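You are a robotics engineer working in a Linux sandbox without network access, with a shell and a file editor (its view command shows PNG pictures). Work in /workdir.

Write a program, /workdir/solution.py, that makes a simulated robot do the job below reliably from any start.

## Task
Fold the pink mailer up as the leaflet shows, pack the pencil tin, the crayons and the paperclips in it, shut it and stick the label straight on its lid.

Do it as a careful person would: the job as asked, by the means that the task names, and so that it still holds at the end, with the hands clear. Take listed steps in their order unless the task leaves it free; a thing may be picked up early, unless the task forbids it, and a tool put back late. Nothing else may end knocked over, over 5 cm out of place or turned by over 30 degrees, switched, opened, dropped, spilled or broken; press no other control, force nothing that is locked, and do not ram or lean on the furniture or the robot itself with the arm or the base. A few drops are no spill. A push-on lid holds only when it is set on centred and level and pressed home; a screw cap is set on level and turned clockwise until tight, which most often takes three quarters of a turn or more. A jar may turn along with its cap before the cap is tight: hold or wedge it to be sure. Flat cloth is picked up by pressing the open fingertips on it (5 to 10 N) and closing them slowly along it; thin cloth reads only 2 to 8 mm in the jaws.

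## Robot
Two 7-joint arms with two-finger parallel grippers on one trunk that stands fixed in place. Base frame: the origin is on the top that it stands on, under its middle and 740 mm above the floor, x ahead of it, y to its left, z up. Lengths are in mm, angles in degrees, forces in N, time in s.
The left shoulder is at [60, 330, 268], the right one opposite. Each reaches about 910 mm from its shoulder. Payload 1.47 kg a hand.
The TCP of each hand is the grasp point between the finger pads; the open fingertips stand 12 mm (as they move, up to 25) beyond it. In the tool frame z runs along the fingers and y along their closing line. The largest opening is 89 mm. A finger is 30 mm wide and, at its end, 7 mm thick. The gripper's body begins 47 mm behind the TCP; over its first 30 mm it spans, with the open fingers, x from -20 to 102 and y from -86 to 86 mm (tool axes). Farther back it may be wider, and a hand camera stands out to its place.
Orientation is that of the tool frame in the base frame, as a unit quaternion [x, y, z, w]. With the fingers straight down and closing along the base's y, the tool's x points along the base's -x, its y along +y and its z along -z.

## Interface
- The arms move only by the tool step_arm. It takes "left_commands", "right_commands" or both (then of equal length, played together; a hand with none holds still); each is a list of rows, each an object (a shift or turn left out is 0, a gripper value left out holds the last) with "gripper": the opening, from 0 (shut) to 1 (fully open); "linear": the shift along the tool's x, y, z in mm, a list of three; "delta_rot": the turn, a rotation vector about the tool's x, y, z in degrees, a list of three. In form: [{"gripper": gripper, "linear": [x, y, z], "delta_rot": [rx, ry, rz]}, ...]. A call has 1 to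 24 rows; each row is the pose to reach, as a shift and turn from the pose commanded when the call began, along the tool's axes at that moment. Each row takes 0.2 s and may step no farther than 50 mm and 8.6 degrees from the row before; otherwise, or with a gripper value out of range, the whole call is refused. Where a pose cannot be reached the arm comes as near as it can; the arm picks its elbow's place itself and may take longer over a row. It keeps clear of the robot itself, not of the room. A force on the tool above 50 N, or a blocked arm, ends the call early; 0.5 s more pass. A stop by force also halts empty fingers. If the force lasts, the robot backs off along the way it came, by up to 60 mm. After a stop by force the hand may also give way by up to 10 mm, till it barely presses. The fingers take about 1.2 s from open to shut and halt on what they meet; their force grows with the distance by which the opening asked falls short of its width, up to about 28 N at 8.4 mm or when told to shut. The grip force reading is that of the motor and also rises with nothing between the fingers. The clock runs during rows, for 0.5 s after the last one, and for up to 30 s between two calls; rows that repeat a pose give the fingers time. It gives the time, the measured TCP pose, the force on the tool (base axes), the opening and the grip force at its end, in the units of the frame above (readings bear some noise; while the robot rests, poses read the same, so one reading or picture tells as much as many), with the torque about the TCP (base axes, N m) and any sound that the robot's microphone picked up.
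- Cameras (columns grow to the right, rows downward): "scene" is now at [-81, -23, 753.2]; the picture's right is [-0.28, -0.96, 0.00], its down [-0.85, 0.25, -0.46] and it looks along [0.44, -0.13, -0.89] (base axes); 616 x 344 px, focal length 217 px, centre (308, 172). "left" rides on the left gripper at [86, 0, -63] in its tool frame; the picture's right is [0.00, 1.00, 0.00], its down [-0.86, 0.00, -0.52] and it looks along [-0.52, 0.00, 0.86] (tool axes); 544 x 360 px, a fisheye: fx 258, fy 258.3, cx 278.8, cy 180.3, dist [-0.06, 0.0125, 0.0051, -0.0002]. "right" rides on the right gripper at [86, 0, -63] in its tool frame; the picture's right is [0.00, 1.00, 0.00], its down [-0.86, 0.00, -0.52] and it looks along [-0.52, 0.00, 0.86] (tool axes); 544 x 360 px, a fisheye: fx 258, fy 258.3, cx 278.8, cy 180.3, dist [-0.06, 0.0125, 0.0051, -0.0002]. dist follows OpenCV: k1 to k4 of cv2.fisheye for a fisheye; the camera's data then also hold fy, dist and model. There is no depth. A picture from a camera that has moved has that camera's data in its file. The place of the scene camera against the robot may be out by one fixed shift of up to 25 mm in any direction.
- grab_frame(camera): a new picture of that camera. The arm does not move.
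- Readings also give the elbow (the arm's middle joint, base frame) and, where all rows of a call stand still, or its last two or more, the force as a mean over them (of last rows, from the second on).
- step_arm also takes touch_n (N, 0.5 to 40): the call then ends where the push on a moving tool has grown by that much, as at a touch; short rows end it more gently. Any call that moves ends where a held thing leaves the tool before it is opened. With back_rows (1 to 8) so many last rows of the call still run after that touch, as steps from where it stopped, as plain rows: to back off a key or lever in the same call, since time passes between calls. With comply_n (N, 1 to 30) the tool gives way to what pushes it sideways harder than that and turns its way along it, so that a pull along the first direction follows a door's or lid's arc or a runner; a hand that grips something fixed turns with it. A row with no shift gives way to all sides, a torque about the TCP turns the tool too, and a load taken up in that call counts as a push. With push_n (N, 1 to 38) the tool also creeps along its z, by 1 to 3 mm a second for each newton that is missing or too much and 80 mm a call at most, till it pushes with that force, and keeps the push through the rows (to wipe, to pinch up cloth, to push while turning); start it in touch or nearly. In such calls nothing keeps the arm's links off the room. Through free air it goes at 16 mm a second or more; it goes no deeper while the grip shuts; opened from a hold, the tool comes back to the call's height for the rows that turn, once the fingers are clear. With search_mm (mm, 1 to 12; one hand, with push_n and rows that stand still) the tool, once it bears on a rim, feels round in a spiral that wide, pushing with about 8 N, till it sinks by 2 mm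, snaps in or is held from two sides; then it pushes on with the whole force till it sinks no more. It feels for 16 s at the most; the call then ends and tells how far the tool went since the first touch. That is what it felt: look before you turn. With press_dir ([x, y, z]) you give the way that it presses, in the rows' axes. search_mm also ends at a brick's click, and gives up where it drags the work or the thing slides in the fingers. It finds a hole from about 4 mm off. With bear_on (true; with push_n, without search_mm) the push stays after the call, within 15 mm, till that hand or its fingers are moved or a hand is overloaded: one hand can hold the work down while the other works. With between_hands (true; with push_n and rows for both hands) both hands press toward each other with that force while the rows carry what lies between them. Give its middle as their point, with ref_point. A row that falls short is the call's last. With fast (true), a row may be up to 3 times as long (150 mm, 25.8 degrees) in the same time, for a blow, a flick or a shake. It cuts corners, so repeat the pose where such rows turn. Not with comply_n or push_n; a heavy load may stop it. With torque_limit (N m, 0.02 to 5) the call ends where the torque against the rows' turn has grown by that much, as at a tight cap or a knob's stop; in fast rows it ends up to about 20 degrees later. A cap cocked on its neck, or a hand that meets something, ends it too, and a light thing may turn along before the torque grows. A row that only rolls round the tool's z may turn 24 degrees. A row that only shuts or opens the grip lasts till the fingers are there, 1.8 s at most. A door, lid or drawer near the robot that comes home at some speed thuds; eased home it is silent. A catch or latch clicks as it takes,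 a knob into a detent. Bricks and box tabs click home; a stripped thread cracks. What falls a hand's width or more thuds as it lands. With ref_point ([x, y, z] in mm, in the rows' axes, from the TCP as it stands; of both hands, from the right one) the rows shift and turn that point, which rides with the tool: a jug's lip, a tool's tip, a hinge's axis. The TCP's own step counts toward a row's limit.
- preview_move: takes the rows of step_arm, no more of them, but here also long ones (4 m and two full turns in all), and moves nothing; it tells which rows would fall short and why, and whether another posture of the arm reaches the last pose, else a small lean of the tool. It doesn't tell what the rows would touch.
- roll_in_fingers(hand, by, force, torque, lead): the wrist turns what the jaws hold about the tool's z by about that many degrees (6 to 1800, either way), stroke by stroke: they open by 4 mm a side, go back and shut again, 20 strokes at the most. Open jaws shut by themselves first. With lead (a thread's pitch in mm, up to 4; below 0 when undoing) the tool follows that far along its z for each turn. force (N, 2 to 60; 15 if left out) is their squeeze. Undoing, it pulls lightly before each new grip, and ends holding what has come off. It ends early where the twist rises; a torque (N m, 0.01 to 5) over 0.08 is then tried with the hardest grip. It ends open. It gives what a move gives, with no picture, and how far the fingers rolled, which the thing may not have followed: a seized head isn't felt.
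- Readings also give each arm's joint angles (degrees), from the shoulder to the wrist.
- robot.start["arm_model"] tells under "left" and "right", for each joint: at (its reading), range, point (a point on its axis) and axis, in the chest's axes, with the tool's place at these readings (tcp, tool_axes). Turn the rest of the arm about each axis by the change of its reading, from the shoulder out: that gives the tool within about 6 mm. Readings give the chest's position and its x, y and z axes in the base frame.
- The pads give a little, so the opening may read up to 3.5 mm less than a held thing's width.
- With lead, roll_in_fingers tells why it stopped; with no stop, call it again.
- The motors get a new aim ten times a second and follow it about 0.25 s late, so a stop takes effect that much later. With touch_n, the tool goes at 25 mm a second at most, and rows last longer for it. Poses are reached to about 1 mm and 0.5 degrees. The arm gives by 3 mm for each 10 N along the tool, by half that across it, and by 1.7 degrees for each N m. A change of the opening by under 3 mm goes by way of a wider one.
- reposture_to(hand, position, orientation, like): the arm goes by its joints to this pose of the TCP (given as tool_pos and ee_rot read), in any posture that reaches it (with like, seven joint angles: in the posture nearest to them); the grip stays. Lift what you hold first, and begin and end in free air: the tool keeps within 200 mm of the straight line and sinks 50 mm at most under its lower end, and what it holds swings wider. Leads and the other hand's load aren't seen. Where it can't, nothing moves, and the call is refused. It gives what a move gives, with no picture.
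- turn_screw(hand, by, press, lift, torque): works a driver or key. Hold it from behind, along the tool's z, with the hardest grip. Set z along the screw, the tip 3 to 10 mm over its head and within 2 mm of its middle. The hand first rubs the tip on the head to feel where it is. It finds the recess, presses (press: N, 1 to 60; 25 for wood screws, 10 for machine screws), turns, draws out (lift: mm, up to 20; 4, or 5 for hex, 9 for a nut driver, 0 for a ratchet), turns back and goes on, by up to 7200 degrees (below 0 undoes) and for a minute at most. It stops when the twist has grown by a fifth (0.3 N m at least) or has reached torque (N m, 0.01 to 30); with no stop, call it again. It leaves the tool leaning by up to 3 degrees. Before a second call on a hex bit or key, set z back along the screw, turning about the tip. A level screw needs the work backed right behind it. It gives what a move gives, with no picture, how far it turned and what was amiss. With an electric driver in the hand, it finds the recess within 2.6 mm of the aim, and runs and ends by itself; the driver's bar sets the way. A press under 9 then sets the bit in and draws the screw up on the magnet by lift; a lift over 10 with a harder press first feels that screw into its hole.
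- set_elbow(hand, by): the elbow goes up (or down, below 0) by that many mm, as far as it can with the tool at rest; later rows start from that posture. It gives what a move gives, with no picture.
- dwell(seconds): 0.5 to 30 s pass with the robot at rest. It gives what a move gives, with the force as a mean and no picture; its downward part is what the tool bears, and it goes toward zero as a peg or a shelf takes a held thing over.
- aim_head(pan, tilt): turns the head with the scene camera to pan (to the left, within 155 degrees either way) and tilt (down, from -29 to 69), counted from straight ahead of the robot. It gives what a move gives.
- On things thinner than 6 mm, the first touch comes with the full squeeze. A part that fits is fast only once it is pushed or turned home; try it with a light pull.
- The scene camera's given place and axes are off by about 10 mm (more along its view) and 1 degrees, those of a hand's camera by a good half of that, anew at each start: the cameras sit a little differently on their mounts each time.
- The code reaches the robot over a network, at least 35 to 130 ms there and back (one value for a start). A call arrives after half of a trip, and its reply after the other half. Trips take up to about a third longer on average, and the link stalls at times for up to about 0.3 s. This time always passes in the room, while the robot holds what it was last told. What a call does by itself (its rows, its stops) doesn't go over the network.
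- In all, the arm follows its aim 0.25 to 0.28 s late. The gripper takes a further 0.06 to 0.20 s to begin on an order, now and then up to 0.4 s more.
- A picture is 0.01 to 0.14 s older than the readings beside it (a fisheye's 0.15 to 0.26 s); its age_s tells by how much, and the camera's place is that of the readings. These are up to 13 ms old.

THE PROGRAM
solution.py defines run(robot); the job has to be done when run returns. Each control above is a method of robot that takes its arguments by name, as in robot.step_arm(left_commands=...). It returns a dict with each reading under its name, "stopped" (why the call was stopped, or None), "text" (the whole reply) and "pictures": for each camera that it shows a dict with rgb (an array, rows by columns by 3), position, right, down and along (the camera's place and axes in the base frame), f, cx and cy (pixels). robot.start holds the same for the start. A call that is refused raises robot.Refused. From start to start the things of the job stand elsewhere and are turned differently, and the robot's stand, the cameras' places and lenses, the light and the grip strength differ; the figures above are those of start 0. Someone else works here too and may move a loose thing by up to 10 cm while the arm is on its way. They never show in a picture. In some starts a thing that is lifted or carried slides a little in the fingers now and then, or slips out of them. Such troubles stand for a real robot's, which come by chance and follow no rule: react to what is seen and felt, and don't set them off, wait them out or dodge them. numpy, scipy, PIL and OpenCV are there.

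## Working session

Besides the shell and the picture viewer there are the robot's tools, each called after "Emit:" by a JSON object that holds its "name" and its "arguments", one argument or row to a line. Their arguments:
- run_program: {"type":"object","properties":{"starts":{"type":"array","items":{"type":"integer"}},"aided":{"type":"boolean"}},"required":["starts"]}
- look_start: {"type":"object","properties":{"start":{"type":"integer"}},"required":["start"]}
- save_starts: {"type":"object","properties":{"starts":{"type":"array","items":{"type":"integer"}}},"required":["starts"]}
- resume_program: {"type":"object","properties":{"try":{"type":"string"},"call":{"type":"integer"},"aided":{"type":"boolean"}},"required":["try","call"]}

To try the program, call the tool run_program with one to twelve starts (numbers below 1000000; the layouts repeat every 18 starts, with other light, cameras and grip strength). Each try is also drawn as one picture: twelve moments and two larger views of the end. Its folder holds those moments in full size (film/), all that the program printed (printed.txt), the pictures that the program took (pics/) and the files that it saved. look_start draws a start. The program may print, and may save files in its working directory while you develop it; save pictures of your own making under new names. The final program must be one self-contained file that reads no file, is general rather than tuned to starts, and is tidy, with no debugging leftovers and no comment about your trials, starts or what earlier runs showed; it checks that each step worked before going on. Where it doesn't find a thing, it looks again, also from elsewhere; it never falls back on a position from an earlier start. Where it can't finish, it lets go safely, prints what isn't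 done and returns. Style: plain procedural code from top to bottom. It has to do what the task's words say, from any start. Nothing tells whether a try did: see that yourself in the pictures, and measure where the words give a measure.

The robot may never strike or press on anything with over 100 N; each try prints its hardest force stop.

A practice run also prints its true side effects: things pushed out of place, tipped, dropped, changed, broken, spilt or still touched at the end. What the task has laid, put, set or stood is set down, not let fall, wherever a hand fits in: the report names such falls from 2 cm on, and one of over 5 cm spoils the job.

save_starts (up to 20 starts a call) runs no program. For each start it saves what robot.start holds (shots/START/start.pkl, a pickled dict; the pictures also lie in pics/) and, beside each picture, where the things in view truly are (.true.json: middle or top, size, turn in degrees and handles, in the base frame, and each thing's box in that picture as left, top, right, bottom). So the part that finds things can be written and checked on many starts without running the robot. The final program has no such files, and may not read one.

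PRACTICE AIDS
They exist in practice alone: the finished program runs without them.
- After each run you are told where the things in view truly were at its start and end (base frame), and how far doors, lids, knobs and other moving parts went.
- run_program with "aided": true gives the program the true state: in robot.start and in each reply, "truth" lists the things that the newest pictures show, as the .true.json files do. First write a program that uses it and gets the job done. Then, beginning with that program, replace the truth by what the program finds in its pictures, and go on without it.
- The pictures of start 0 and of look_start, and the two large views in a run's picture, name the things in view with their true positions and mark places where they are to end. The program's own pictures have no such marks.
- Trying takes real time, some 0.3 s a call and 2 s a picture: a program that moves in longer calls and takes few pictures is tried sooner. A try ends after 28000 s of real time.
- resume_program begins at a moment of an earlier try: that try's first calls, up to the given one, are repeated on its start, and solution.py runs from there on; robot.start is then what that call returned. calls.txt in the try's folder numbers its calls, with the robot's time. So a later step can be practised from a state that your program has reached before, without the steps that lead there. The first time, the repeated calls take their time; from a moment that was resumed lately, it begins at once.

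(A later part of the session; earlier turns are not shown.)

Emit:
{"name": "run_program", "arguments": {
  "starts": [153,161,162,163,164,165,166,171,177,189],
  "aided": true
}}

```text
start 153: the program ran to its end; ended at 952 s after 522 calls; force stops 0; side effects: none; picture: runs/092_start153/film.png
truly, at the start (base frame, mm): pink mailer middle [281.0, 83.0, 2.0], turned 78.0 degrees; pencil tin middle [202.0, -346.0, 8.0], turned 119.0 degrees; pink mailer inside top [278.0, 84.0, 3.0], turned 78.0 degrees; crayons middle [340.0, -223.0, 9.0], turned -81.0 degrees; paperclips middle [69.0, -139.0, 8.0], turned -79.0 degrees; label middle [287.0, 498.0, 75.0], turned 128.0 degrees; pink mailer right front ear middle [408.0, 193.0, 2.0], turned to -0.0 degrees (shut 90.0, open 0.0); pink mailer left front ear middle [351.0, -69.0, 2.0], turned to -0.0 degrees (shut 90.0, open 0.0); pink mailer right outer wall middle [312.0, 226.0, 2.0], turned to -0.0 degrees (shut 90.0, open 0.0); pink mailer front wall middle [380.0, 62.0, 2.0], turned to 0.0 degrees (shut 90.0, open 0.0); pink mailer right wall top middle [321.0, 266.0, 2.0], turned to 0.0 degrees (shut 90.0, open 0.0); pink mailer right inner wall middle [330.0, 305.0, 2.0], turned to 0.0 degrees (shut 90.0, open 0.0); pink mailer left wall top middle [242.0, -99.0, 2.0], turned to 0.0 degrees (shut 90.0, open 0.0); pink mailer left outer wall middle [251.0, -59.0, 2.0], turned to -0.0 degrees (shut 90.0, open 0.0); pink mailer left inner wall middle [233.0, -139.0, 2.0], turned to 0.0 degrees (shut 90.0, open 0.0); pink mailer right back ear middle [212.0, 235.0, 2.0], turned to 0.0 degrees (shut 90.0, open 0.0)
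truly, at the end (base frame, mm): label middle [360.0, 65.0, 76.0], turned 94.0 degrees; pink mailer right wall top middle [353.0, 156.0, 77.0], turned to 87.0 degrees (shut 90.0, open 0.0); label feeder middle [260.0, 477.0, 38.0], turned 128.0 degrees; pink mailer right outer wall middle [353.0, 159.0, 39.0], turned to 89.6 degrees (shut 90.0, open 0.0); pink mailer right lid wing middle [353.0, 144.0, 46.0], turned to 98.1 degrees (shut 90.0, open 0.0); pink mailer right inner wall middle [354.0, 152.0, 40.0], turned to 92.5 degrees (shut 90.0, open 0.0); pink mailer left wall top middle [369.0, -54.0, 77.0], turned to 81.6 degrees (shut 90.0, open 0.0); pink mailer lid middle [361.0, 51.0, 74.0], turned to 91.1 degrees (shut 90.0, open 0.0); pink mailer left outer wall middle [370.0, -57.0, 39.0], turned to 89.7 degrees (shut 90.0, open 0.0); pink mailer front wall middle [426.0, 56.0, 39.0], turned to 89.2 degrees (shut 90.0, open 0.0); pink mailer tuck flap middle [423.0, 56.0, 38.0], turned to 88.6 degrees (shut 90.0, open 0.0); pink mailer left inner wall middle [369.0, -50.0, 41.0], turned to 97.8 degrees (shut 90.0, open 0.0); pink mailer back wall middle [298.0, 46.0, 39.0], turned to 91.0 degrees (shut 90.0, open 0.0)
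truly, parts that move: pink mailer right front ear turns from 90 (shut) to 0 (open) degrees: -0 at the start, -5.8 to 149.7 on the way, 89.6 at the end; pink mailer left front ear turns from 90 (shut) to 0 (open) degrees: -0 at the start, -5.8 to 148.6 on the way, 89.6 at the end; pink mailer right outer wall turns from 90 (shut) to 0 (open) degrees: -0 at the start, -0.1 to 90.4 on the way, 89.6 at the end; pink mailer front wall turns from 90 (shut) to 0 (open) degrees: 0 at the start, 0 to 138.6 on the way, 89.2 at the end; pink mailer right wall top turns from 90 (shut) to 0 (open) degrees: 0 at the start, 0 to 89.7 on the way, 87 at the end; pink mailer right inner wall turns from 90 (shut) to 0 (open) degrees: 0 at the start, 0 to 132.5 on the way, 92.5 at the end; pink mailer left wall top turns from 90 (shut) to 0 (open) degrees: 0 at the start, 0 to 81.6 on the way, 81.6 at the end; pink mailer left outer wall turns from 90 (shut) to 0 (open) degrees: -0 at the start, -0.1 to 90.3 on the way, 89.7 at the end
The mailer is folded, packed, shut and labelled.

start 161: the program ran to its end; ended at 935 s after 517 calls; force stops 1, the hardest at 50 N; side effects: none; picture: runs/092_start161/film.png
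truly, at the start (base frame, mm): pink mailer middle [282.0, 176.0, 2.0], turned 97.0 degrees; pencil tin middle [300.0, -136.0, 8.0], turned -1.0 degrees; pink mailer inside top [278.0, 175.0, 3.0], turned 97.0 degrees; crayons middle [2.0, -213.0, 9.0], turned 77.0 degrees; paperclips middle [222.0, -236.0, 8.0], turned -174.0 degrees; label middle [163.0, 598.0, 75.0], turned 79.0 degrees; pink mailer right front ear middle [366.0, 321.0, 2.0], turned to -0.0 degrees (shut 90.0, open 0.0); pink mailer right wall top middle [260.0, 361.0, 2.0], turned to 0.0 degrees (shut 90.0, open 0.0); pink mailer right outer wall middle [265.0, 321.0, 2.0], turned to -0.0 degrees (shut 90.0, open 0.0); pink mailer left inner wall middle [309.0, -50.0, 2.0], turned to 0.0 degrees (shut 90.0, open 0.0); pink mailer right inner wall middle [255.0, 401.0, 2.0], turned to 0.0 degrees (shut 90.0, open 0.0); pink mailer left wall top middle [304.0, -10.0, 2.0], turned to 0.0 degrees (shut 90.0, open 0.0); pink mailer left front ear middle [397.0, 55.0, 2.0], turned to -0.0 degrees (shut 90.0, open 0.0); pink mailer front wall middle [383.0, 188.0, 2.0], turned to 0.0 degrees (shut 90.0, open 0.0); pink mailer left outer wall middle [299.0, 31.0, 2.0], turned to -0.0 degrees (shut 90.0, open 0.0); pink mailer left back ear middle [198.0, 31.0, 2.0], turned to 0.0 degrees (shut 90.0, open 0.0)
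truly, at the end (base frame, mm): label middle [358.0, 60.0, 76.0], turned 94.0 degrees; pink mailer right wall top middle [351.0, 155.0, 77.0], turned to 82.2 degrees (shut 90.0, open 0.0); pink mailer right outer wall middle [351.0, 158.0, 39.0], turned to 89.7 degrees (shut 90.0, open 0.0); pink mailer right inner wall middle [351.0, 151.0, 40.0], turned to 97.2 degrees (shut 90.0, open 0.0); pink mailer right lid wing middle [351.0, 143.0, 46.0], turned to 98.1 degrees (shut 90.0, open 0.0); pink mailer left wall top middle [366.0, -55.0, 77.0], turned to 82.8 degrees (shut 90.0, open 0.0); pink mailer lid middle [358.0, 50.0, 74.0], turned to 91.1 degrees (shut 90.0, open 0.0); pink mailer left outer wall middle [367.0, -58.0, 39.0], turned to 89.7 degrees (shut 90.0, open 0.0); pink mailer front wall middle [423.0, 55.0, 39.0], turned to 89.2 degrees (shut 90.0, open 0.0); pink mailer tuck flap middle [420.0, 55.0, 38.0], turned to 88.6 degrees (shut 90.0, open 0.0); pink mailer left inner wall middle [366.0, -51.0, 40.0], turned to 96.6 degrees (shut 90.0, open 0.0)
truly, parts that move: pink mailer right front ear turns from 90 (shut) to 0 (open) degrees: -0 at the start, -6.2 to 149.7 on the way, 89.6 at the end; pink mailer right wall top turns from 90 (shut) to 0 (open) degrees: 0 at the start, 0 to 99.3 on the way, 82.2 at the end; pink mailer right outer wall turns from 90 (shut) to 0 (open) degrees: -0 at the start, -0.1 to 93.4 on the way, 89.7 at the end; pink mailer left inner wall turns from 90 (shut) to 0 (open) degrees: 0 at the start, 0 to 98.7 on the way, 96.6 at the end; pink mailer right inner wall turns from 90 (shut) to 0 (open) degrees: 0 at the start, 0 to 109.4 on the way, 97.2 at the end; pink mailer left wall top turns from 90 (shut) to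 0 (open) degrees: 0 at the start, 0 to 82.8 on the way, 82.8 at the end; pink mailer left front ear turns from 90 (shut) to 0 (open) degrees: -0 at the start, -6.2 to 148.7 on the way, 89.6 at the end; pink mailer front wall turns from 90 (shut) to 0 (open) degrees: 0 at the start, 0 to 138.9 on the way, 89.2 at the end
The mailer is folded, packed, shut and labelled.

start 162: the program ran to its end; ended at 992 s after 527 calls; force stops 0; side effects: none; picture: runs/092_start162/film.png
truly, at the start (base frame, mm): pink mailer middle [274.0, -97.0, 2.0], turned 91.0 degrees; pencil tin middle [30.0, -553.0, 8.0], turned -59.0 degrees; pink mailer inside top [270.0, -97.0, 3.0], turned 91.0 degrees; crayons middle [338.0, -481.0, 9.0], turned -88.0 degrees; paperclips middle [188.0, -430.0, 8.0], turned 61.0 degrees; label middle [266.0, 286.0, 75.0], turned 62.0 degrees; pink mailer front wall middle [376.0, -94.0, 2.0], turned to 0.0 degrees (shut 90.0, open 0.0); pink mailer right front ear middle [371.0, 39.0, 2.0], turned to -0.0 degrees (shut 90.0, open 0.0); pink mailer left front ear middle [378.0, -228.0, 2.0], turned to -0.0 degrees (shut 90.0, open 0.0); pink mailer right outer wall middle [271.0, 49.0, 2.0], turned to -0.0 degrees (shut 90.0, open 0.0); pink mailer right wall top middle [270.0, 90.0, 2.0], turned to 0.0 degrees (shut 90.0, open 0.0); pink mailer left outer wall middle [278.0, -243.0, 2.0], turned to -0.0 degrees (shut 90.0, open 0.0); pink mailer back wall middle [173.0, -100.0, 2.0], turned to -0.0 degrees (shut 90.0, open 0.0); pink mailer right inner wall middle [269.0, 130.0, 2.0], turned to 0.0 degrees (shut 90.0, open 0.0); pink mailer left wall top middle [279.0, -284.0, 2.0], turned to 0.0 degrees (shut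 90.0, open 0.0); pink mailer right back ear middle [171.0, 34.0, 2.0], turned to 0.0 degrees (shut 90.0, open 0.0)
truly, at the end (base frame, mm): label middle [359.0, -35.0, 76.0], turned 86.0 degrees; pink mailer left wall top middle [352.0, -153.0, 77.0], turned to 86.3 degrees (shut 90.0, open 0.0); label feeder middle [237.0, 301.0, 38.0], turned 62.0 degrees; pink mailer left outer wall middle [352.0, -156.0, 39.0], turned to 89.7 degrees (shut 90.0, open 0.0); pink mailer left inner wall middle [352.0, -149.0, 40.0], turned to 93.2 degrees (shut 90.0, open 0.0); pink mailer left lid wing middle [352.0, -140.0, 46.0], turned to 99.6 degrees (shut 90.0, open 0.0); pink mailer right wall top middle [368.0, 57.0, 77.0], turned to 81.6 degrees (shut 90.0, open 0.0); pink mailer lid middle [360.0, -48.0, 74.0], turned to 91.1 degrees (shut 90.0, open 0.0); pink mailer right outer wall middle [369.0, 60.0, 39.0], turned to 89.7 degrees (shut 90.0, open 0.0); pink mailer right inner wall middle [368.0, 53.0, 41.0], turned to 97.8 degrees (shut 90.0, open 0.0); pink mailer front wall middle [425.0, -53.0, 39.0], turned to 89.2 degrees (shut 90.0, open 0.0); pink mailer tuck flap middle [422.0, -53.0, 38.0], turned to 88.6 degrees (shut 90.0, open 0.0)
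truly, parts that move: pink mailer front wall turns from 90 (shut) to 0 (open) degrees: 0 at the start, 0 to 138.1 on the way, 89.2 at the end; pink mailer right front ear turns from 90 (shut) to 0 (open) degrees: -0 at the start, -4.9 to 147.8 on the way, 89.6 at the end; pink mailer left front ear turns from 90 (shut) to 0 (open) degrees: -0 at the start, -4.9 to 150.8 on the way, 89.6 at the end; pink mailer right outer wall turns from 90 (shut) to 0 (open) degrees: -0 at the start, -0.1 to 90.4 on the way, 89.7 at the end; pink mailer right wall top turns from 90 (shut) to 0 (open) degrees: 0 at the start, 0 to 81.6 on the way, 81.6 at the end; pink mailer left outer wall turns from 90 (shut) to 0 (open) degrees: -0 at the start, -0.2 to 90.4 on the way, 89.7 at the end; pink mailer back wall turns from 90 (shut) to 0 (open) degrees: -0 at the start, -0 to 160.5 on the way, 91 at the end; pink mailer right inner wall turns from 90 (shut) to 0 (open) degrees: 0 at the start, 0 to 109 on the way, 97.8 at the end
The mailer is folded, packed, shut and labelled.

start 163: the program ran to its end; ended at 934 s after 509 calls; force stops 0; side effects: none; picture: runs/092_start163/film.png
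truly, at the start (base frame, mm): pink mailer middle [244.0, -110.0, 2.0], turned 92.0 degrees; pencil tin middle [253.0, -567.0, 8.0], turned 101.0 degrees; pink mailer inside top [240.0, -110.0, 3.0], turned 92.0 degrees; crayons middle [196.0, -428.0, 9.0], turned -13.0 degrees; paperclips middle [354.0, -405.0, 8.0], turned -129.0 degrees; label middle [89.0, 185.0, 75.0], turned 112.0 degrees; pink mailer front wall middle [346.0, -107.0, 2.0], turned to 0.0 degrees (shut 90.0, open 0.0); pink mailer right front ear middle [341.0, 27.0, 2.0], turned to -0.0 degrees (shut 90.0, open 0.0); pink mailer right outer wall middle [240.0, 36.0, 2.0], turned to -0.0 degrees (shut 90.0, open 0.0); pink mailer right wall top middle [239.0, 77.0, 2.0], turned to 0.0 degrees (shut 90.0, open 0.0); pink mailer left front ear middle [349.0, -241.0, 2.0], turned to -0.0 degrees (shut 90.0, open 0.0); pink mailer right inner wall middle [238.0, 117.0, 2.0], turned to 0.0 degrees (shut 90.0, open 0.0); pink mailer right back ear middle [140.0, 21.0, 2.0], turned to 0.0 degrees (shut 90.0, open 0.0); pink mailer back wall middle [143.0, -113.0, 2.0], turned to -0.0 degrees (shut 90.0, open 0.0); pink mailer left outer wall middle [249.0, -256.0, 2.0], turned to -0.0 degrees (shut 90.0, open 0.0); pink mailer left wall top middle [250.0, -297.0, 2.0], turned to 0.0 degrees (shut 90.0, open 0.0)
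truly, at the end (base frame, mm): label middle [363.0, -32.0, 76.0], turned 85.0 degrees; pink mailer left wall top middle [352.0, -151.0, 77.0], turned to 81.5 degrees (shut 90.0, open 0.0); pink mailer left outer wall middle [352.0, -155.0, 39.0], turned to 89.7 degrees (shut 90.0, open 0.0); pink mailer left inner wall middle [353.0, -148.0, 41.0], turned to 97.9 degrees (shut 90.0, open 0.0); pink mailer left lid wing middle [352.0, -140.0, 46.0], turned to 96.9 degrees (shut 90.0, open 0.0); pink mailer right wall top middle [370.0, 58.0, 77.0], turned to 87.6 degrees (shut 90.0, open 0.0); pink mailer lid middle [361.0, -47.0, 74.0], turned to 91.1 degrees (shut 90.0, open 0.0); pink mailer right outer wall middle [370.0, 62.0, 39.0], turned to 89.6 degrees (shut 90.0, open 0.0); pink mailer right inner wall middle [370.0, 54.0, 40.0], turned to 91.9 degrees (shut 90.0, open 0.0); pink mailer front wall middle [426.0, -52.0, 39.0], turned to 89.2 degrees (shut 90.0, open 0.0); pink mailer tuck flap middle [422.0, -52.0, 38.0], turned to 88.6 degrees (shut 90.0, open 0.0)
truly, parts that move: pink mailer front wall turns from 90 (shut) to 0 (open) degrees: 0 at the start, 0 to 138.8 on the way, 89.2 at the end; pink mailer right front ear turns from 90 (shut) to 0 (open) degrees: -0 at the start, -6.1 to 150 on the way, 89.6 at the end; pink mailer right outer wall turns from 90 (shut) to 0 (open) degrees: -0 at the start, -0.1 to 90.4 on the way, 89.6 at the end; pink mailer right wall top turns from 90 (shut) to 0 (open) degrees: 0 at the start, 0 to 88 on the way, 87.6 at the end; pink mailer left front ear turns from 90 (shut) to 0 (open) degrees: -0 at the start, -6.1 to 150.6 on the way, 89.6 at the end; pink mailer right inner wall turns from 90 (shut) to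 0 (open) degrees: 0 at the start, 0 to 108.9 on the way, 91.9 at the end; pink mailer right back ear turns from 90 (shut) to 0 (open) degrees: 0 at the start, -73.3 to 157.2 on the way, 89.6 at the end; pink mailer back wall turns from 90 (shut) to 0 (open) degrees: -0 at the start, -0 to 160.7 on the way, 91 at the end
The mailer is folded, packed, shut and labelled.

start 164: the program ran to its end; ended at 882 s after 487 calls; force stops 0; side effects: none; picture: runs/092_start164/film.png
truly, at the start (base frame, mm): pink mailer middle [222.0, -81.0, 2.0], turned 50.0 degrees; pencil tin middle [71.0, -530.0, 8.0], turned 173.0 degrees; pink mailer inside top [219.0, -78.0, 3.0], turned 50.0 degrees; crayons middle [251.0, -451.0, 9.0], turned -173.0 degrees; paperclips middle [204.0, -609.0, 8.0], turned 130.0 degrees; label middle [300.0, 310.0, 75.0], turned 116.0 degrees; pink mailer right front ear middle [384.0, -42.0, 2.0], turned to -0.0 degrees (shut 90.0, open 0.0); pink mailer right inner wall middle [366.0, 94.0, 2.0], turned to 0.0 degrees (shut 90.0, open 0.0); pink mailer right wall top middle [341.0, 63.0, 2.0], turned to 0.0 degrees (shut 90.0, open 0.0); pink mailer right outer wall middle [315.0, 32.0, 2.0], turned to -0.0 degrees (shut 90.0, open 0.0); pink mailer front wall middle [300.0, -145.0, 2.0], turned to 0.0 degrees (shut 90.0, open 0.0); pink mailer right back ear middle [230.0, 86.0, 2.0], turned to 0.0 degrees (shut 90.0, open 0.0); pink mailer back wall middle [143.0, -16.0, 2.0], turned to -0.0 degrees (shut 90.0, open 0.0); label feeder middle [271.0, 296.0, 38.0], turned 116.0 degrees
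truly, at the end (base frame, mm): label middle [358.0, -37.0, 76.0], turned 86.0 degrees; label feeder middle [271.0, 296.0, 38.0], turned 116.0 degrees; pink mailer left wall top middle [350.0, -156.0, 77.0], turned to 86.2 degrees (shut 90.0, open 0.0); pink mailer left outer wall middle [350.0, -159.0, 39.0], turned to 89.7 degrees (shut 90.0, open 0.0); pink mailer left inner wall middle [351.0, -152.0, 40.0], turned to 93.2 degrees (shut 90.0, open 0.0); pink mailer left lid wing middle [350.0, -143.0, 46.0], turned to 99.3 degrees (shut 90.0, open 0.0); pink mailer right wall top middle [366.0, 54.0, 77.0], turned to 81.5 degrees (shut 90.0, open 0.0); pink mailer lid middle [358.0, -51.0, 74.0], turned to 91.1 degrees (shut 90.0, open 0.0); pink mailer right outer wall middle [367.0, 57.0, 39.0], turned to 89.7 degrees (shut 90.0, open 0.0); pink mailer front wall middle [423.0, -56.0, 39.0], turned to 89.2 degrees (shut 90.0, open 0.0); pink mailer tuck flap middle [420.0, -55.0, 38.0], turned to 88.6 degrees (shut 90.0, open 0.0); pink mailer right inner wall middle [366.0, 50.0, 41.0], turned to 97.8 degrees (shut 90.0, open 0.0)
truly, parts that move: pink mailer right front ear turns from 90 (shut) to 0 (open) degrees: -0 at the start, -6.2 to 148.1 on the way, 89.6 at the end; pink mailer right inner wall turns from 90 (shut) to 0 (open) degrees: 0 at the start, 0 to 109.6 on the way, 97.8 at the end; pink mailer right wall top turns from 90 (shut) to 0 (open) degrees: 0 at the start, 0 to 98.1 on the way, 81.5 at the end; pink mailer right outer wall turns from 90 (shut) to 0 (open) degrees: -0 at the start, -0.1 to 90.2 on the way, 89.7 at the end; pink mailer front wall turns from 90 (shut) to 0 (open) degrees: 0 at the start, 0 to 138.9 on the way, 89.2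 at the end; pink mailer right back ear turns from 90 (shut) to 0 (open) degrees: 0 at the start, -75 to 157.1 on the way, 89.6 at the end; pink mailer back wall turns from 90 (shut) to 0 (open) degrees: -0 at the start, -0 to 161.2 on the way, 91 at the end; pink mailer left front ear turns from 90 (shut) to 0 (open) degrees: -0 at the start, -6.2 to 150.3 on the way, 89.6 at the end
The mailer is folded, packed, shut and labelled.

start 165: the program ran to its end; ended at 995 s after 524 calls; force stops 0; side effects: none; picture: runs/092_start165/film.png
truly, at the start (base frame, mm): pink mailer middle [314.0, 82.0, 2.0], turned 85.0 degrees; pencil tin middle [-3.0, -163.0, 8.0], turned -160.0 degrees; pink mailer inside top [310.0, 83.0, 3.0], turned 85.0 degrees; crayons middle [171.0, -269.0, 9.0], turned -67.0 degrees; paperclips middle [343.0, -298.0, 8.0], turned -35.0 degrees; pink mailer right front ear middle [426.0, 206.0, 2.0], turned to -0.0 degrees (shut 90.0, open 0.0); pink mailer front wall middle [415.0, 73.0, 2.0], turned to 0.0 degrees (shut 90.0, open 0.0); pink mailer right outer wall middle [327.0, 228.0, 2.0], turned to -0.0 degrees (shut 90.0, open 0.0); pink mailer right wall top middle [331.0, 268.0, 2.0], turned to 0.0 degrees (shut 90.0, open 0.0); pink mailer right inner wall middle [335.0, 308.0, 2.0], turned to 0.0 degrees (shut 90.0, open 0.0); pink mailer left inner wall middle [293.0, -144.0, 2.0], turned to 0.0 degrees (shut 90.0, open 0.0); pink mailer left front ear middle [401.0, -60.0, 2.0], turned to -0.0 degrees (shut 90.0, open 0.0); pink mailer left wall top middle [296.0, -104.0, 2.0], turned to 0.0 degrees (shut 90.0, open 0.0); pink mailer right back ear middle [226.0, 225.0, 2.0], turned to 0.0 degrees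 (shut 90.0, open 0.0); pink mailer back wall middle [213.0, 92.0, 2.0], turned to -0.0 degrees (shut 90.0, open 0.0); pink mailer left outer wall middle [300.0, -63.0, 2.0], turned to 0.0 degrees (shut 90.0, open 0.0)
truly, at the end (base frame, mm): label middle [353.0, 60.0, 76.0], turned 93.0 degrees; pink mailer right wall top middle [347.0, 154.0, 77.0], turned to 82.3 degrees (shut 90.0, open 0.0); pink mailer right outer wall middle [347.0, 157.0, 39.0], turned to 89.7 degrees (shut 90.0, open 0.0); pink mailer right inner wall middle [348.0, 150.0, 40.0], turned to 97.1 degrees (shut 90.0, open 0.0); pink mailer right lid wing middle [347.0, 141.0, 46.0], turned to 99.4 degrees (shut 90.0, open 0.0); pink mailer left wall top middle [360.0, -56.0, 77.0], turned to 86.6 degrees (shut 90.0, open 0.0); pink mailer lid middle [353.0, 49.0, 74.0], turned to 91.1 degrees (shut 90.0, open 0.0); pink mailer left outer wall middle [360.0, -59.0, 39.0], turned to 89.6 degrees (shut 90.0, open 0.0); pink mailer front wall middle [418.0, 53.0, 39.0], turned to 89.2 degrees (shut 90.0, open 0.0); pink mailer tuck flap middle [415.0, 53.0, 38.0], turned to 88.6 degrees (shut 90.0, open 0.0); pink mailer left inner wall middle [359.0, -52.0, 40.0], turned to 92.9 degrees (shut 90.0, open 0.0)
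truly, parts that move: pink mailer right front ear turns from 90 (shut) to 0 (open) degrees: -0 at the start, -5.7 to 147.9 on the way, 89.6 at the end; pink mailer front wall turns from 90 (shut) to 0 (open) degrees: 0 at the start, 0 to 138.5 on the way, 89.2 at the end; pink mailer right outer wall turns from 90 (shut) to 0 (open) degrees: -0 at the start, -0.1 to 90.3 on the way, 89.7 at the end; pink mailer right wall top turns from 90 (shut) to 0 (open) degrees: 0 at the start, 0 to 99.3 on the way, 82.3 at the end; pink mailer right inner wall turns from 90 (shut) to 0 (open) degrees: 0 at the start, 0 to 109 on the way, 97.1 at the end; pink mailer left inner wall turns from 90 (shut) to 0 (open) degrees: 0 at the start, 0 to 110.1 on the way, 92.9 at the end; pink mailer left front ear turns from 90 (shut) to 0 (open) degrees: -0 at the start, -5.7 to 147.5 on the way, 89.6 at the end; pink mailer left wall top turns from 90 (shut) to 0 (open) degrees: 0 at the start, 0 to 87.1 on the way, 86.6 at the end
The mailer is folded, packed, shut and labelled.

start 166: the program ran to its end; ended at 915 s after 516 calls; force stops 0; side effects: none; picture: runs/092_start166/film.png
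truly, at the start (base frame, mm): pink mailer middle [289.0, 190.0, 2.0], turned 61.0 degrees; pencil tin middle [89.0, -86.0, 8.0], turned 82.0 degrees; pink mailer inside top [285.0, 192.0, 3.0], turned 61.0 degrees; crayons middle [286.0, -124.0, 9.0], turned 153.0 degrees; paperclips middle [244.0, -292.0, 8.0], turned -160.0 degrees; label middle [146.0, 538.0, 75.0], turned 68.0 degrees; pink mailer right inner wall middle [397.0, 389.0, 2.0], turned to 0.0 degrees (shut 90.0, open 0.0); pink mailer right wall top middle [378.0, 354.0, 2.0], turned to 0.0 degrees (shut 90.0, open 0.0); pink mailer right outer wall middle [358.0, 318.0, 2.0], turned to -0.0 degrees (shut 90.0, open 0.0); pink mailer right back ear middle [265.0, 355.0, 2.0], turned to 0.0 degrees (shut 90.0, open 0.0); pink mailer right front ear middle [441.0, 260.0, 2.0], turned to -0.0 degrees (shut 90.0, open 0.0); pink mailer left front ear middle [312.0, 24.0, 2.0], turned to -0.0 degrees (shut 90.0, open 0.0); pink mailer front wall middle [377.0, 141.0, 2.0], turned to 0.0 degrees (shut 90.0, open 0.0); pink mailer right lid wing middle [171.0, 397.0, 2.0], turned to 0.0 degrees (shut 90.0, open 0.0); pink mailer back wall middle [199.0, 239.0, 2.0], turned to -0.0 degrees (shut 90.0, open 0.0); pink mailer left outer wall middle [219.0, 62.0, 2.0], turned to -0.0 degrees (shut 90.0, open 0.0)
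truly, at the end (base frame, mm): label middle [355.0, 62.0, 76.0], turned 93.0 degrees; pink mailer right wall top middle [350.0, 156.0, 77.0], turned to 90.4 degrees (shut 90.0, open 0.0); pink mailer right outer wall middle [349.0, 160.0, 39.0], turned to 89.6 degrees (shut 90.0, open 0.0); pink mailer right inner wall middle [350.0, 152.0, 40.0], turned to 89.1 degrees (shut 90.0, open 0.0); pink mailer right lid wing middle [349.0, 143.0, 46.0], turned to 99.8 degrees (shut 90.0, open 0.0); pink mailer left wall top middle [363.0, -54.0, 77.0], turned to 83.0 degrees (shut 90.0, open 0.0); pink mailer lid middle [356.0, 51.0, 74.0], turned to 91.1 degrees (shut 90.0, open 0.0); pink mailer left outer wall middle [364.0, -57.0, 39.0], turned to 89.7 degrees (shut 90.0, open 0.0); pink mailer front wall middle [421.0, 56.0, 39.0], turned to 89.2 degrees (shut 90.0, open 0.0); pink mailer tuck flap middle [418.0, 55.0, 38.0], turned to 88.6 degrees (shut 90.0, open 0.0); pink mailer left inner wall middle [363.0, -50.0, 40.0], turned to 96.4 degrees (shut 90.0, open 0.0)
truly, parts that move: pink mailer right inner wall turns from 90 (shut) to 0 (open) degrees: 0 at the start, 0 to 109.8 on the way, 89.1 at the end; pink mailer right wall top turns from 90 (shut) to 0 (open) degrees: 0 at the start, 0 to 99.3 on the way, 90.4 at the end; pink mailer right outer wall turns from 90 (shut) to 0 (open) degrees: -0 at the start, -0.1 to 90.3 on the way, 89.6 at the end; pink mailer right back ear turns from 90 (shut) to 0 (open) degrees: 0 at the start, -73.2 to 155.1 on the way, 89.6 at the end; pink mailer right front ear turns from 90 (shut) to 0 (open) degrees: -0 at the start, -5.1 to 151.8 on the way, 89.6 at the end; pink mailer left front ear turns from 90 (shut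) to 0 (open) degrees: -0 at the start, -5.1 to 148.8 on the way, 89.6 at the end; pink mailer front wall turns from 90 (shut) to 0 (open) degrees: 0 at the start, 0 to 138.2 on the way, 89.2 at the end; pink mailer right lid wing turns from 90 (shut) to 0 (open) degrees: 0 at the start, 0 to 171 on the way, 99.8 at the end
The mailer is folded, packed, shut and labelled.

start 171: the program ran to its end; ended at 930 s after 522 calls; force stops 0; side effects: none; picture: runs/092_start171/film.png
truly, at the start (base frame, mm): pink mailer middle [282.0, 83.0, 2.0], turned 78.0 degrees; pencil tin middle [202.0, -346.0, 8.0], turned 119.0 degrees; pink mailer inside top [278.0, 84.0, 3.0], turned 78.0 degrees; crayons middle [340.0, -223.0, 9.0], turned -81.0 degrees; paperclips middle [69.0, -139.0, 8.0], turned -79.0 degrees; label middle [287.0, 498.0, 75.0], turned 128.0 degrees; pink mailer right front ear middle [408.0, 193.0, 2.0], turned to -0.0 degrees (shut 90.0, open 0.0); pink mailer right outer wall middle [312.0, 226.0, 2.0], turned to -0.0 degrees (shut 90.0, open 0.0); pink mailer right wall top middle [321.0, 266.0, 2.0], turned to 0.0 degrees (shut 90.0, open 0.0); pink mailer front wall middle [380.0, 62.0, 2.0], turned to 0.0 degrees (shut 90.0, open 0.0); pink mailer right inner wall middle [330.0, 305.0, 2.0], turned to 0.0 degrees (shut 90.0, open 0.0); pink mailer left front ear middle [351.0, -69.0, 2.0], turned to -0.0 degrees (shut 90.0, open 0.0); pink mailer right back ear middle [212.0, 235.0, 2.0], turned to 0.0 degrees (shut 90.0, open 0.0); pink mailer back wall middle [182.0, 105.0, 2.0], turned to -0.0 degrees (shut 90.0, open 0.0); pink mailer left wall top middle [242.0, -99.0, 2.0], turned to 0.0 degrees (shut 90.0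, open 0.0); pink mailer left inner wall middle [233.0, -139.0, 2.0], turned to 0.0 degrees (shut 90.0, open 0.0)
truly, at the end (base frame, mm): label middle [358.0, 66.0, 76.0], turned 94.0 degrees; pink mailer right wall top middle [352.0, 156.0, 77.0], turned to 81.6 degrees (shut 90.0, open 0.0); label feeder middle [261.0, 477.0, 38.0], turned 128.0 degrees; pink mailer right outer wall middle [352.0, 160.0, 39.0], turned to 89.7 degrees (shut 90.0, open 0.0); pink mailer right inner wall middle [352.0, 153.0, 41.0], turned to 97.8 degrees (shut 90.0, open 0.0); pink mailer right lid wing middle [352.0, 143.0, 46.0], turned to 100.0 degrees (shut 90.0, open 0.0); pink mailer left wall top middle [367.0, -53.0, 77.0], turned to 82.7 degrees (shut 90.0, open 0.0); pink mailer lid middle [359.0, 52.0, 74.0], turned to 91.1 degrees (shut 90.0, open 0.0); pink mailer left outer wall middle [367.0, -57.0, 39.0], turned to 89.7 degrees (shut 90.0, open 0.0); pink mailer front wall middle [424.0, 56.0, 39.0], turned to 89.2 degrees (shut 90.0, open 0.0); pink mailer tuck flap middle [421.0, 56.0, 38.0], turned to 88.6 degrees (shut 90.0, open 0.0); pink mailer left inner wall middle [367.0, -50.0, 40.0], turned to 96.7 degrees (shut 90.0, open 0.0)
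truly, parts that move: pink mailer right front ear turns from 90 (shut) to 0 (open) degrees: -0 at the start, -5.5 to 150.3 on the way, 89.6 at the end; pink mailer right outer wall turns from 90 (shut) to 0 (open) degrees: -0 at the start, -0.1 to 92.8 on the way, 89.7 at the end; pink mailer right wall top turns from 90 (shut) to 0 (open) degrees: 0 at the start, 0 to 99.4 on the way, 81.6 at the end; pink mailer front wall turns from 90 (shut) to 0 (open) degrees: 0 at the start, 0 to 138.5 on the way, 89.2 at the end; pink mailer right inner wall turns from 90 (shut) to 0 (open) degrees: 0 at the start, 0 to 109 on the way, 97.8 at the end; pink mailer left front ear turns from 90 (shut) to 0 (open) degrees: -0 at the start, -5.5 to 147.1 on the way, 89.6 at the end; pink mailer right back ear turns from 90 (shut) to 0 (open) degrees: 0 at the start, -71.6 to 155.3 on the way, 89.6 at the end; pink mailer back wall turns from 90 (shut) to 0 (open) degrees: -0 at the start, -0.7 to 160.2 on the way, 91 at the end
The mailer is folded, packed, shut and labelled.

start 177: the program ran to its end; ended at 1317 s after 708 calls; force stops 0; side effects: none; picture: runs/092_start177/film.png
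truly, at the start (base frame, mm): pink mailer middle [113.0, -151.0, 2.0], turned -93.0 degrees; pencil tin middle [323.0, 153.0, 8.0], turned 153.0 degrees; pink mailer inside top [117.0, -151.0, 3.0], turned -93.0 degrees; crayons middle [169.0, 237.0, 9.0], turned -62.0 degrees; paperclips middle [69.0, 216.0, 8.0], turned 121.0 degrees; label middle [289.0, -464.0, 75.0], turned -87.0 degrees; leaflet middle [549.0, -125.0, 133.0], turned -91.0 degrees; pink mailer right lid wing middle [307.0, -287.0, 2.0], turned to 0.0 degrees (shut 90.0, open 0.0); pink mailer tuck flap middle [410.0, -167.0, 2.0], turned to -0.0 degrees (shut 90.0, open 0.0); pink mailer lid middle [314.0, -162.0, 2.0], turned to -0.0 degrees (shut 90.0, open 0.0); label feeder middle [322.0, -463.0, 38.0], turned -87.0 degrees; pink mailer right back ear middle [206.0, -290.0, 2.0], turned to 0.0 degrees (shut 90.0, open 0.0); pink mailer back wall middle [215.0, -156.0, 2.0], turned to -0.0 degrees (shut 90.0, open 0.0); pink mailer left lid wing middle [321.0, -37.0, 2.0], turned to 0.0 degrees (shut 90.0, open 0.0); pink mailer right outer wall middle [105.0, -297.0, 2.0], turned to -0.0 degrees (shut 90.0, open 0.0); pink mailer right wall top middle [103.0, -337.0, 2.0], turned to 0.0 degrees (shut 90.0, open 0.0)
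truly, at the end (base frame, mm): pink mailer middle [322.0, 51.0, 2.0], turned 94.0 degrees; label middle [309.0, 62.0, 76.0], turned -85.0 degrees; label feeder middle [322.0, -463.0, 38.0], turned -87.0 degrees; pink mailer right wall top middle [314.0, 156.0, 77.0], turned to 81.9 degrees (shut 90.0, open 0.0); pink mailer right outer wall middle [314.0, 159.0, 39.0], turned to 89.7 degrees (shut 90.0, open 0.0); pink mailer right inner wall middle [315.0, 152.0, 41.0], turned to 97.5 degrees (shut 90.0, open 0.0); pink mailer right lid wing middle [314.0, 143.0, 46.0], turned to 98.4 degrees (shut 90.0, open 0.0); leaflet middle [550.0, -125.0, 133.0], turned -91.0 degrees; pink mailer left wall top middle [331.0, -54.0, 77.0], turned to 82.5 degrees (shut 90.0, open 0.0); pink mailer lid middle [322.0, 51.0, 74.0], turned to 91.1 degrees (shut 90.0, open 0.0); pink mailer front wall middle [387.0, 56.0, 39.0], turned to 89.2 degrees (shut 90.0, open 0.0); pink mailer tuck flap middle [384.0, 56.0, 38.0], turned to 88.6 degrees (shut 90.0, open 0.0); pink mailer left outer wall middle [331.0, -57.0, 39.0], turned to 89.7 degrees (shut 90.0, open 0.0); pink mailer left inner wall middle [330.0, -50.0, 40.0], turned to 96.9 degrees (shut 90.0, open 0.0)
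truly, parts that move: pink mailer right lid wing turns from 90 (shut) to 0 (open) degrees: 0 at the start, 0 to 170 on the way, 98.4 at the end; pink mailer tuck flap turns from 90 (shut) to 0 (open) degrees: -0 at the start, -0.7 to 128 on the way, 88.6 at the end; pink mailer lid turns from 90 (shut) to 0 (open) degrees: -0 at the start, -13.5 to 91.1 on the way, 91.1 at the end; pink mailer right back ear turns from 90 (shut) to 0 (open) degrees: 0 at the start, -73.8 to 157.6 on the way, 89.6 at the end; pink mailer back wall turns from 90 (shut) to 0 (open) degrees: -0 at the start, -0 to 160.8 on the way, 91 at the end; pink mailer left lid wing turns from 90 (shut) to 0 (open) degrees: 0 at the start, 0 to 167.4 on the way, 98.1 at the end; pink mailer right outer wall turns from 90 (shut) to 0 (open) degrees: -0 at the start, -0.1 to 92.5 on the way, 89.7 at the end; pink mailer right wall top turns from 90 (shut) to 0 (open) degrees: 0 at the start, 0 to 99.1 on the way, 81.9 at the end
The mailer is folded, packed, shut and labelled.

start 189: the program ran to its end; ended at 993 s after 551 calls; force stops 0; side effects: none; picture: runs/092_start189/film.png
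truly, at the start (base frame, mm): pink mailer middle [282.0, 83.0, 2.0], turned 78.0 degrees; pencil tin middle [202.0, -346.0, 8.0], turned 119.0 degrees; pink mailer inside top [278.0, 84.0, 3.0], turned 78.0 degrees; crayons middle [340.0, -223.0, 9.0], turned -81.0 degrees; paperclips middle [69.0, -139.0, 8.0], turned -79.0 degrees; label middle [287.0, 498.0, 75.0], turned 128.0 degrees; pink mailer right front ear middle [408.0, 193.0, 2.0], turned to -0.0 degrees (shut 90.0, open 0.0); pink mailer right outer wall middle [312.0, 226.0, 2.0], turned to -0.0 degrees (shut 90.0, open 0.0); pink mailer right wall top middle [321.0, 266.0, 2.0], turned to 0.0 degrees (shut 90.0, open 0.0); pink mailer right inner wall middle [330.0, 305.0, 2.0], turned to 0.0 degrees (shut 90.0, open 0.0); pink mailer left front ear middle [351.0, -69.0, 2.0], turned to -0.0 degrees (shut 90.0, open 0.0); pink mailer front wall middle [380.0, 62.0, 2.0], turned to 0.0 degrees (shut 90.0, open 0.0); pink mailer left wall top middle [242.0, -99.0, 2.0], turned to 0.0 degrees (shut 90.0, open 0.0); pink mailer left inner wall middle [233.0, -139.0, 2.0], turned to 0.0 degrees (shut 90.0, open 0.0); pink mailer left outer wall middle [251.0, -59.0, 2.0], turned to -0.0 degrees (shut 90.0, open 0.0); pink mailer right back ear middle [212.0, 235.0, 2.0], turned to 0.0 degrees (shut 90.0, open 0.0)
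truly, at the end (base frame, mm): label middle [357.0, 64.0, 76.0], turned 94.0 degrees; pink mailer right wall top middle [351.0, 157.0, 77.0], turned to 81.5 degrees (shut 90.0, open 0.0); label feeder middle [261.0, 477.0, 38.0], turned 128.0 degrees; pink mailer right outer wall middle [351.0, 160.0, 39.0], turned to 89.7 degrees (shut 90.0, open 0.0); pink mailer right inner wall middle [351.0, 153.0, 41.0], turned to 97.8 degrees (shut 90.0, open 0.0); pink mailer right lid wing middle [351.0, 143.0, 46.0], turned to 100.3 degrees (shut 90.0, open 0.0); pink mailer left wall top middle [365.0, -53.0, 77.0], turned to 82.8 degrees (shut 90.0, open 0.0); pink mailer lid middle [358.0, 52.0, 74.0], turned to 91.1 degrees (shut 90.0, open 0.0); pink mailer left outer wall middle [365.0, -57.0, 39.0], turned to 89.7 degrees (shut 90.0, open 0.0); pink mailer front wall middle [423.0, 56.0, 39.0], turned to 89.2 degrees (shut 90.0, open 0.0); pink mailer tuck flap middle [419.0, 56.0, 38.0], turned to 88.6 degrees (shut 90.0, open 0.0); pink mailer left inner wall middle [365.0, -50.0, 40.0], turned to 96.6 degrees (shut 90.0, open 0.0); pink mailer back wall middle [295.0, 47.0, 39.0], turned to 91.0 degrees (shut 90.0, open 0.0)
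truly, parts that move: pink mailer right front ear turns from 90 (shut) to 0 (open) degrees: -0 at the start, -5.7 to 149.2 on the way, 89.6 at the end; pink mailer right outer wall turns from 90 (shut) to 0 (open) degrees: -0 at the start, -0.1 to 90.3 on the way, 89.7 at the end; pink mailer right wall top turns from 90 (shut) to 0 (open) degrees: 0 at the start, 0 to 99.6 on the way, 81.5 at the end; pink mailer right inner wall turns from 90 (shut) to 0 (open) degrees: 0 at the start, 0 to 110 on the way, 97.8 at the end; pink mailer left front ear turns from 90 (shut) to 0 (open) degrees: -0 at the start, -5.7 to 148.4 on the way, 89.6 at the end; pink mailer front wall turns from 90 (shut) to 0 (open) degrees: 0 at the start, 0 to 138.6 on the way, 89.2 at the end; pink mailer left wall top turns from 90 (shut) to 0 (open) degrees: 0 at the start, 0 to 82.8 on the way, 82.8 at the end; pink mailer left inner wall turns from 90 (shut) to 0 (open) degrees: 0 at the start, 0 to 109.7 on the way, 96.6 at the end
The mailer is folded, packed, shut and labelled.
```

```bash
cd /workdir && cp solution.py dev/sol_dbg.py; for d in runs/092_*; do echo == $d; grep -E "STOP|REFUSED|Stopped|thud|NO |!|Trace" $d/out.txt | grep -v "held thing" | cut -c1-170; done
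```

```text
== runs/092_start153
== runs/092_start161
  #32 STOP stopped in row 3 (right hand): the force on the tool passed its limit at 50 N (the readings are from after the stop); the commande
== runs/092_start162
  #122 REFUSED reposture_to it found no way there; nothing moved [223.  60. 150.] [ 43. -45.  10. 178.  87.  31. -18.]
== runs/092_start163
== runs/092_start164
== runs/092_start165
#271 526s spot crayo NO q0.30 d(-2,-0,0.2)  
  #299 REFUSED reposture_to it found no way there; nothing moved [351. 152. 378.] [107. -39. -53. 107. -20. 103.  62.]
== runs/092_start166
== runs/092_start171
== runs/092_start177
  #649 REFUSED reposture_to it found no way there; nothing moved [291.  24. 216.] [ 15. -31.  58. 150. -48.  34.  17.]
== runs/092_start189
  #340 STOP stopped in row 2 (left hand): the arm was blocked (forearm on something outside); the commanded pose is now the measured one
```

```bash
cd /workdir; head -12 runs/092_start161/out.txt | cut -c1-160; python dev/lg.py 092_start161 29 38; echo; grep -B8 -A8 "#340" runs/092_start189/out.txt | cut -c1-160;  python dev/lg.py 092_start189 334 346 j; echo; tail -12 runs/092_start177/out.txt | cut -c1-160; sed -n 296,345p dev/job.py; sed -n 469,478p dev/job.py
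```

```text
#9 14s spot maile ok q0.93 d(-3,0,0.4)  
#29 48s spot maile ok q0.96 d(-1,1,0.0)  
#29 48s spot crayo ok q0.99 e(0,0,-1) d(-1,1,0.0)  
#29 48s spot paper ok q0.93 e(1,-0,-0) d(-1,1,0.0)  
#29 48s spot penci ok q0.95 e(-1,1,1) d(-1,1,0.0)  
#29 48s spot label ok q0.69 e(1,-0,1) d(-1,1,0.0)  
#29 48s turn_blank  283,177,97 d(-1,1,0.0)  
#29 48s choose_workplace 1 396,175,95 gap15 d(-1,1,0.0)  
  #32 STOP stopped in row 3 (right hand): the force on the tool passed its limit at 50 N (the readings are from after the stop); the commande
#38 75s hold_floor -1 d(2,-1,-0.0)  R[-2.9,4.3,30.3]
#43 81s spot maile ok q0.96 d(-1,0,0.1)  R[-2.7,4.3,30.0]
#55 97s feel_edge left bite8 z0.7 d(-1,-0,0.2)  L[0.2,-13.6,0.6] R[-2.7,4.2,29.8]
29 repo 48 R tip[-552.5,-49.8,315.6] w0 F[0.0,0.3,-0.8]    
30 repo 62 R tip[15.1,52.4,139.7] w0 F[-0.6,0.1,-0.2]    
31 step 64 R tip[14.9,51.3,12.9] w0 F[0.2,-0.2,0.2]    
32 step 65 R tip[16.5,50.2,10.2] w0 F[-2.8,1.4,6.8] comply_n push_n  stopped in row 3 (right hand): the force 
33 step 67 R tip[17.8,49.4,9.8] w0 F[-4.0,2.2,24.8] comply_n push_n   
34 step 68 R tip[17.8,49.4,9.8] w0 F[-3.1,2.3,30.4] push_n   
35 step 70 R tip[17.9,49.4,9.9] w0 F[-2.6,2.4,29.9] push_n   
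36 step 72 R tip[17.9,49.4,9.9] w0 F[-2.7,3.4,30.4] push_n   
37 step 73 R tip[17.9,49.3,9.9] w0 F[-3.0,3.2,29.7] push_n   
38 step 75 R tip[17.9,49.4,9.8] w0 F[-2.9,4.3,30.3] push_n   

#307 559s pack crayo at[32.  3. 12.] yaw90 tilt0 d(0,1,-0.0)  
#307 559s plan_grasp paper left lean2 80 s22 d(0,1,-0.0)  
#314 569s spot paper ok q0.97 e(0,-1,-0) d(0,1,-0.1)  
#323 584s slide_in_fingers paper 2 d(0,1,-0.0)  
#330 595s pack paper at[-33.   4.  11.] yaw-90 tilt0 d(-0,0,0.1)  
#330 595s plan_grasp penci left lean2 66 s25 d(-0,0,0.1)  
#338 613s spot penci ok q0.60 e(-0,-0,-1) d(-0,0,0.0)  
  #339 EXTRA {'the left forearm leant on something, up to 9 N': ''}
  #340 EXTRA {'the left forearm leant on something, up to 56 N': '', 'hardest press of base, trunk or arm so far': '56 N'}
  #340 STOP stopped in row 2 (left hand): the arm was blocked (forearm on something outside); the commanded pose is now the measured one
  #341 EXTRA {'hardest press of base, trunk or arm so far': '56 N'}
  #342 EXTRA {'hardest press of base, trunk or arm so far': '56 N'}
  #343 EXTRA {'hardest press of base, trunk or arm so far': '56 N'}
  #344 EXTRA {'hardest press of base, trunk or arm so far': '56 N'}
  #345 EXTRA {'hardest press of base, trunk or arm so far': '56 N'}
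#346 626s spot penci ok q0.88 e(-0,0,-1) d(-1,1,0.0)  
#346 626s plan_grasp penci left lean2 66 s25 d(-1,1,0.0)  
  #347 EXTRA {'hardest press of base, trunk or arm so far': '56 N'}
334 repo 611 L tip[-446.3,175.0,119.6] w66 F[0.3,-0.0,-0.2] [45,59,56,65,-41,72,-148]    
335 step 612 L tip[-446.2,174.8,119.5] w66 F[0.2,0.2,-0.0] [45,58,56,65,-41,72,-148]    
336 dwel 613     
339 step 616 L tip[-449.3,181.8,50.0] w66 F[0.1,-0.2,-0.4] [46,63,53,68,-44,65,-146]    
340 step 619 L tip[-454.5,175.6,33.8] w66 F[0.6,-0.2,-0.3] [49,62,45,68,-39,61,-148] touch_n  stopped in row 2 (left hand): the arm wa 
341 step 620 L tip[-454.5,175.7,39.0] w66 F[0.1,-0.4,-0.4] [49,61,46,68,-39,61,-148]    
342 step 621 L tip[-454.8,176.1,33.9] w0 F[-0.0,0.1,0.1] [49,61,46,68,-39,61,-148]    
343 step 623 L tip[-454.2,175.7,38.6] w66 F[0.1,-0.1,0.0] [49,61,46,68,-39,61,-148]    
344 step 625 L tip[-445.9,174.9,119.2] w66 F[-0.4,-0.5,0.0] [48,55,49,66,-35,70,-150]    
345 dwel 626     

#618 1170s press_lid_home -1 d(0,1,0.8) L90 T90 
#629 1185s see_mailer -1 q0.95 <l92> d(1,2,-0.0)  
#630 1188s plan_peeling ('right', 1, 24, -1) d(1,2,-0.0)  
#633 1192s spot label ok q0.60 e(1,-1,-0) d(1,2,-0.1)  
#647 1219s peel_label  at[-509.   87.  180.] yaw-175 tilt53 d(1,2,-0.1)  
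  #649 REFUSED reposture_to it found no way there; nothing moved [291.  24. 216.] [ 15. -31.  58. 150. -48.  34.  17.]
#655 1232s see_label 1 q0.39 [-3.7 29.9  5.4] d(1,2,-0.0)  
#703 1311s see_mailer 1 q0.83 <> d(0,3,0.2)  
#707 1314s see_label 1 q0.74 [  0.2 -12.8   1. ] d(0,3,0.2)  
#707 1314s stick_label  at[12. 15. 76.] yaw-179 tilt2 d(0,3,0.2)  
The mailer is folded, packed, shut and labelled.
end 1317 real 1526 cpu 97


# ---------------------------------------------------------------- holding the mailer

def hold_down(hand, point, axes, newtons):
    down = pushing(np.array(point), UP, axes)
    travel(hand, [above(down, 130), down])
    move(hand, [above(down, 3)])
    bear_down(hand, newtons)


def hold_floor(side):
    """Press on the floor just beyond its middle, and brace it against a push on the blank's front edge.

    The hand leans out of the other one's way: more so if its wrist must flip over.
    """
    hand, point = hand_on(side), np.array([-side * 15, 52, 3])
    for outward in (side * U, side * U + 0.2 * V):
        axes = leaning(outward, 28, outward)
        if rate_postures(hand, [above(pushing(point, UP, axes), height) for height in (130, 0)])[0][0, 5] > 0:
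            break
    hold_down(hand, point, axes, 30)
    for _ in range(6):
        if force(hand) @ st.mailer[:3, 1] < 4:
            shift(hand, -0.5 * st.mailer[:3, 1], rest=4, **pressing(hand, 30))
    st.bearing[hand] = 30


def hold_flap(side):
    """Press on a side flap that still lies flat, at a spot that has the table under it."""
    for v in (-8, 10, 28, 46):
        if table_room(carry(st.mailer, (side * 176, v, 0))) > 15:
            return hold_down(hand_on(side), (side * 176, v, 3), leaning(side * U, 28, -V), 30)
    raise Failed('the mailer hangs too far over the edge of the table')


def let_up(hand, height=130):
    shift(hand, 25 * UP, step=12)
    settle(hand)
    shift(hand, (height - 25) * UP)


def step_aside(side):
    let_up(hand_on(side), 50)
    shift(hand_on(side), st.mailer[:3, :3] @ (side * 90, 0, 90))


def holds_card(hand):
    return 1.5 < width(hand) < 5.5

def drag_blank(goal):
    """Press on the flat blank's middle and draw that to a point; give the hand, which goes on pressing."""
    middle = carry(st.mailer, 55 * V)
    hand = 'left' if middle[1] > 0 else 'right'
    hold_down(hand, (0, 55, 3), st.mailer[:3, :3].T @ leaning(middle - st.model[hand]['point'][0], 20, U), 14)
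    shift(hand, goal - middle, step=3, **pressing(hand, 14))
    st.mailer = pose(goal - middle) @ st.mailer
    return hand
```

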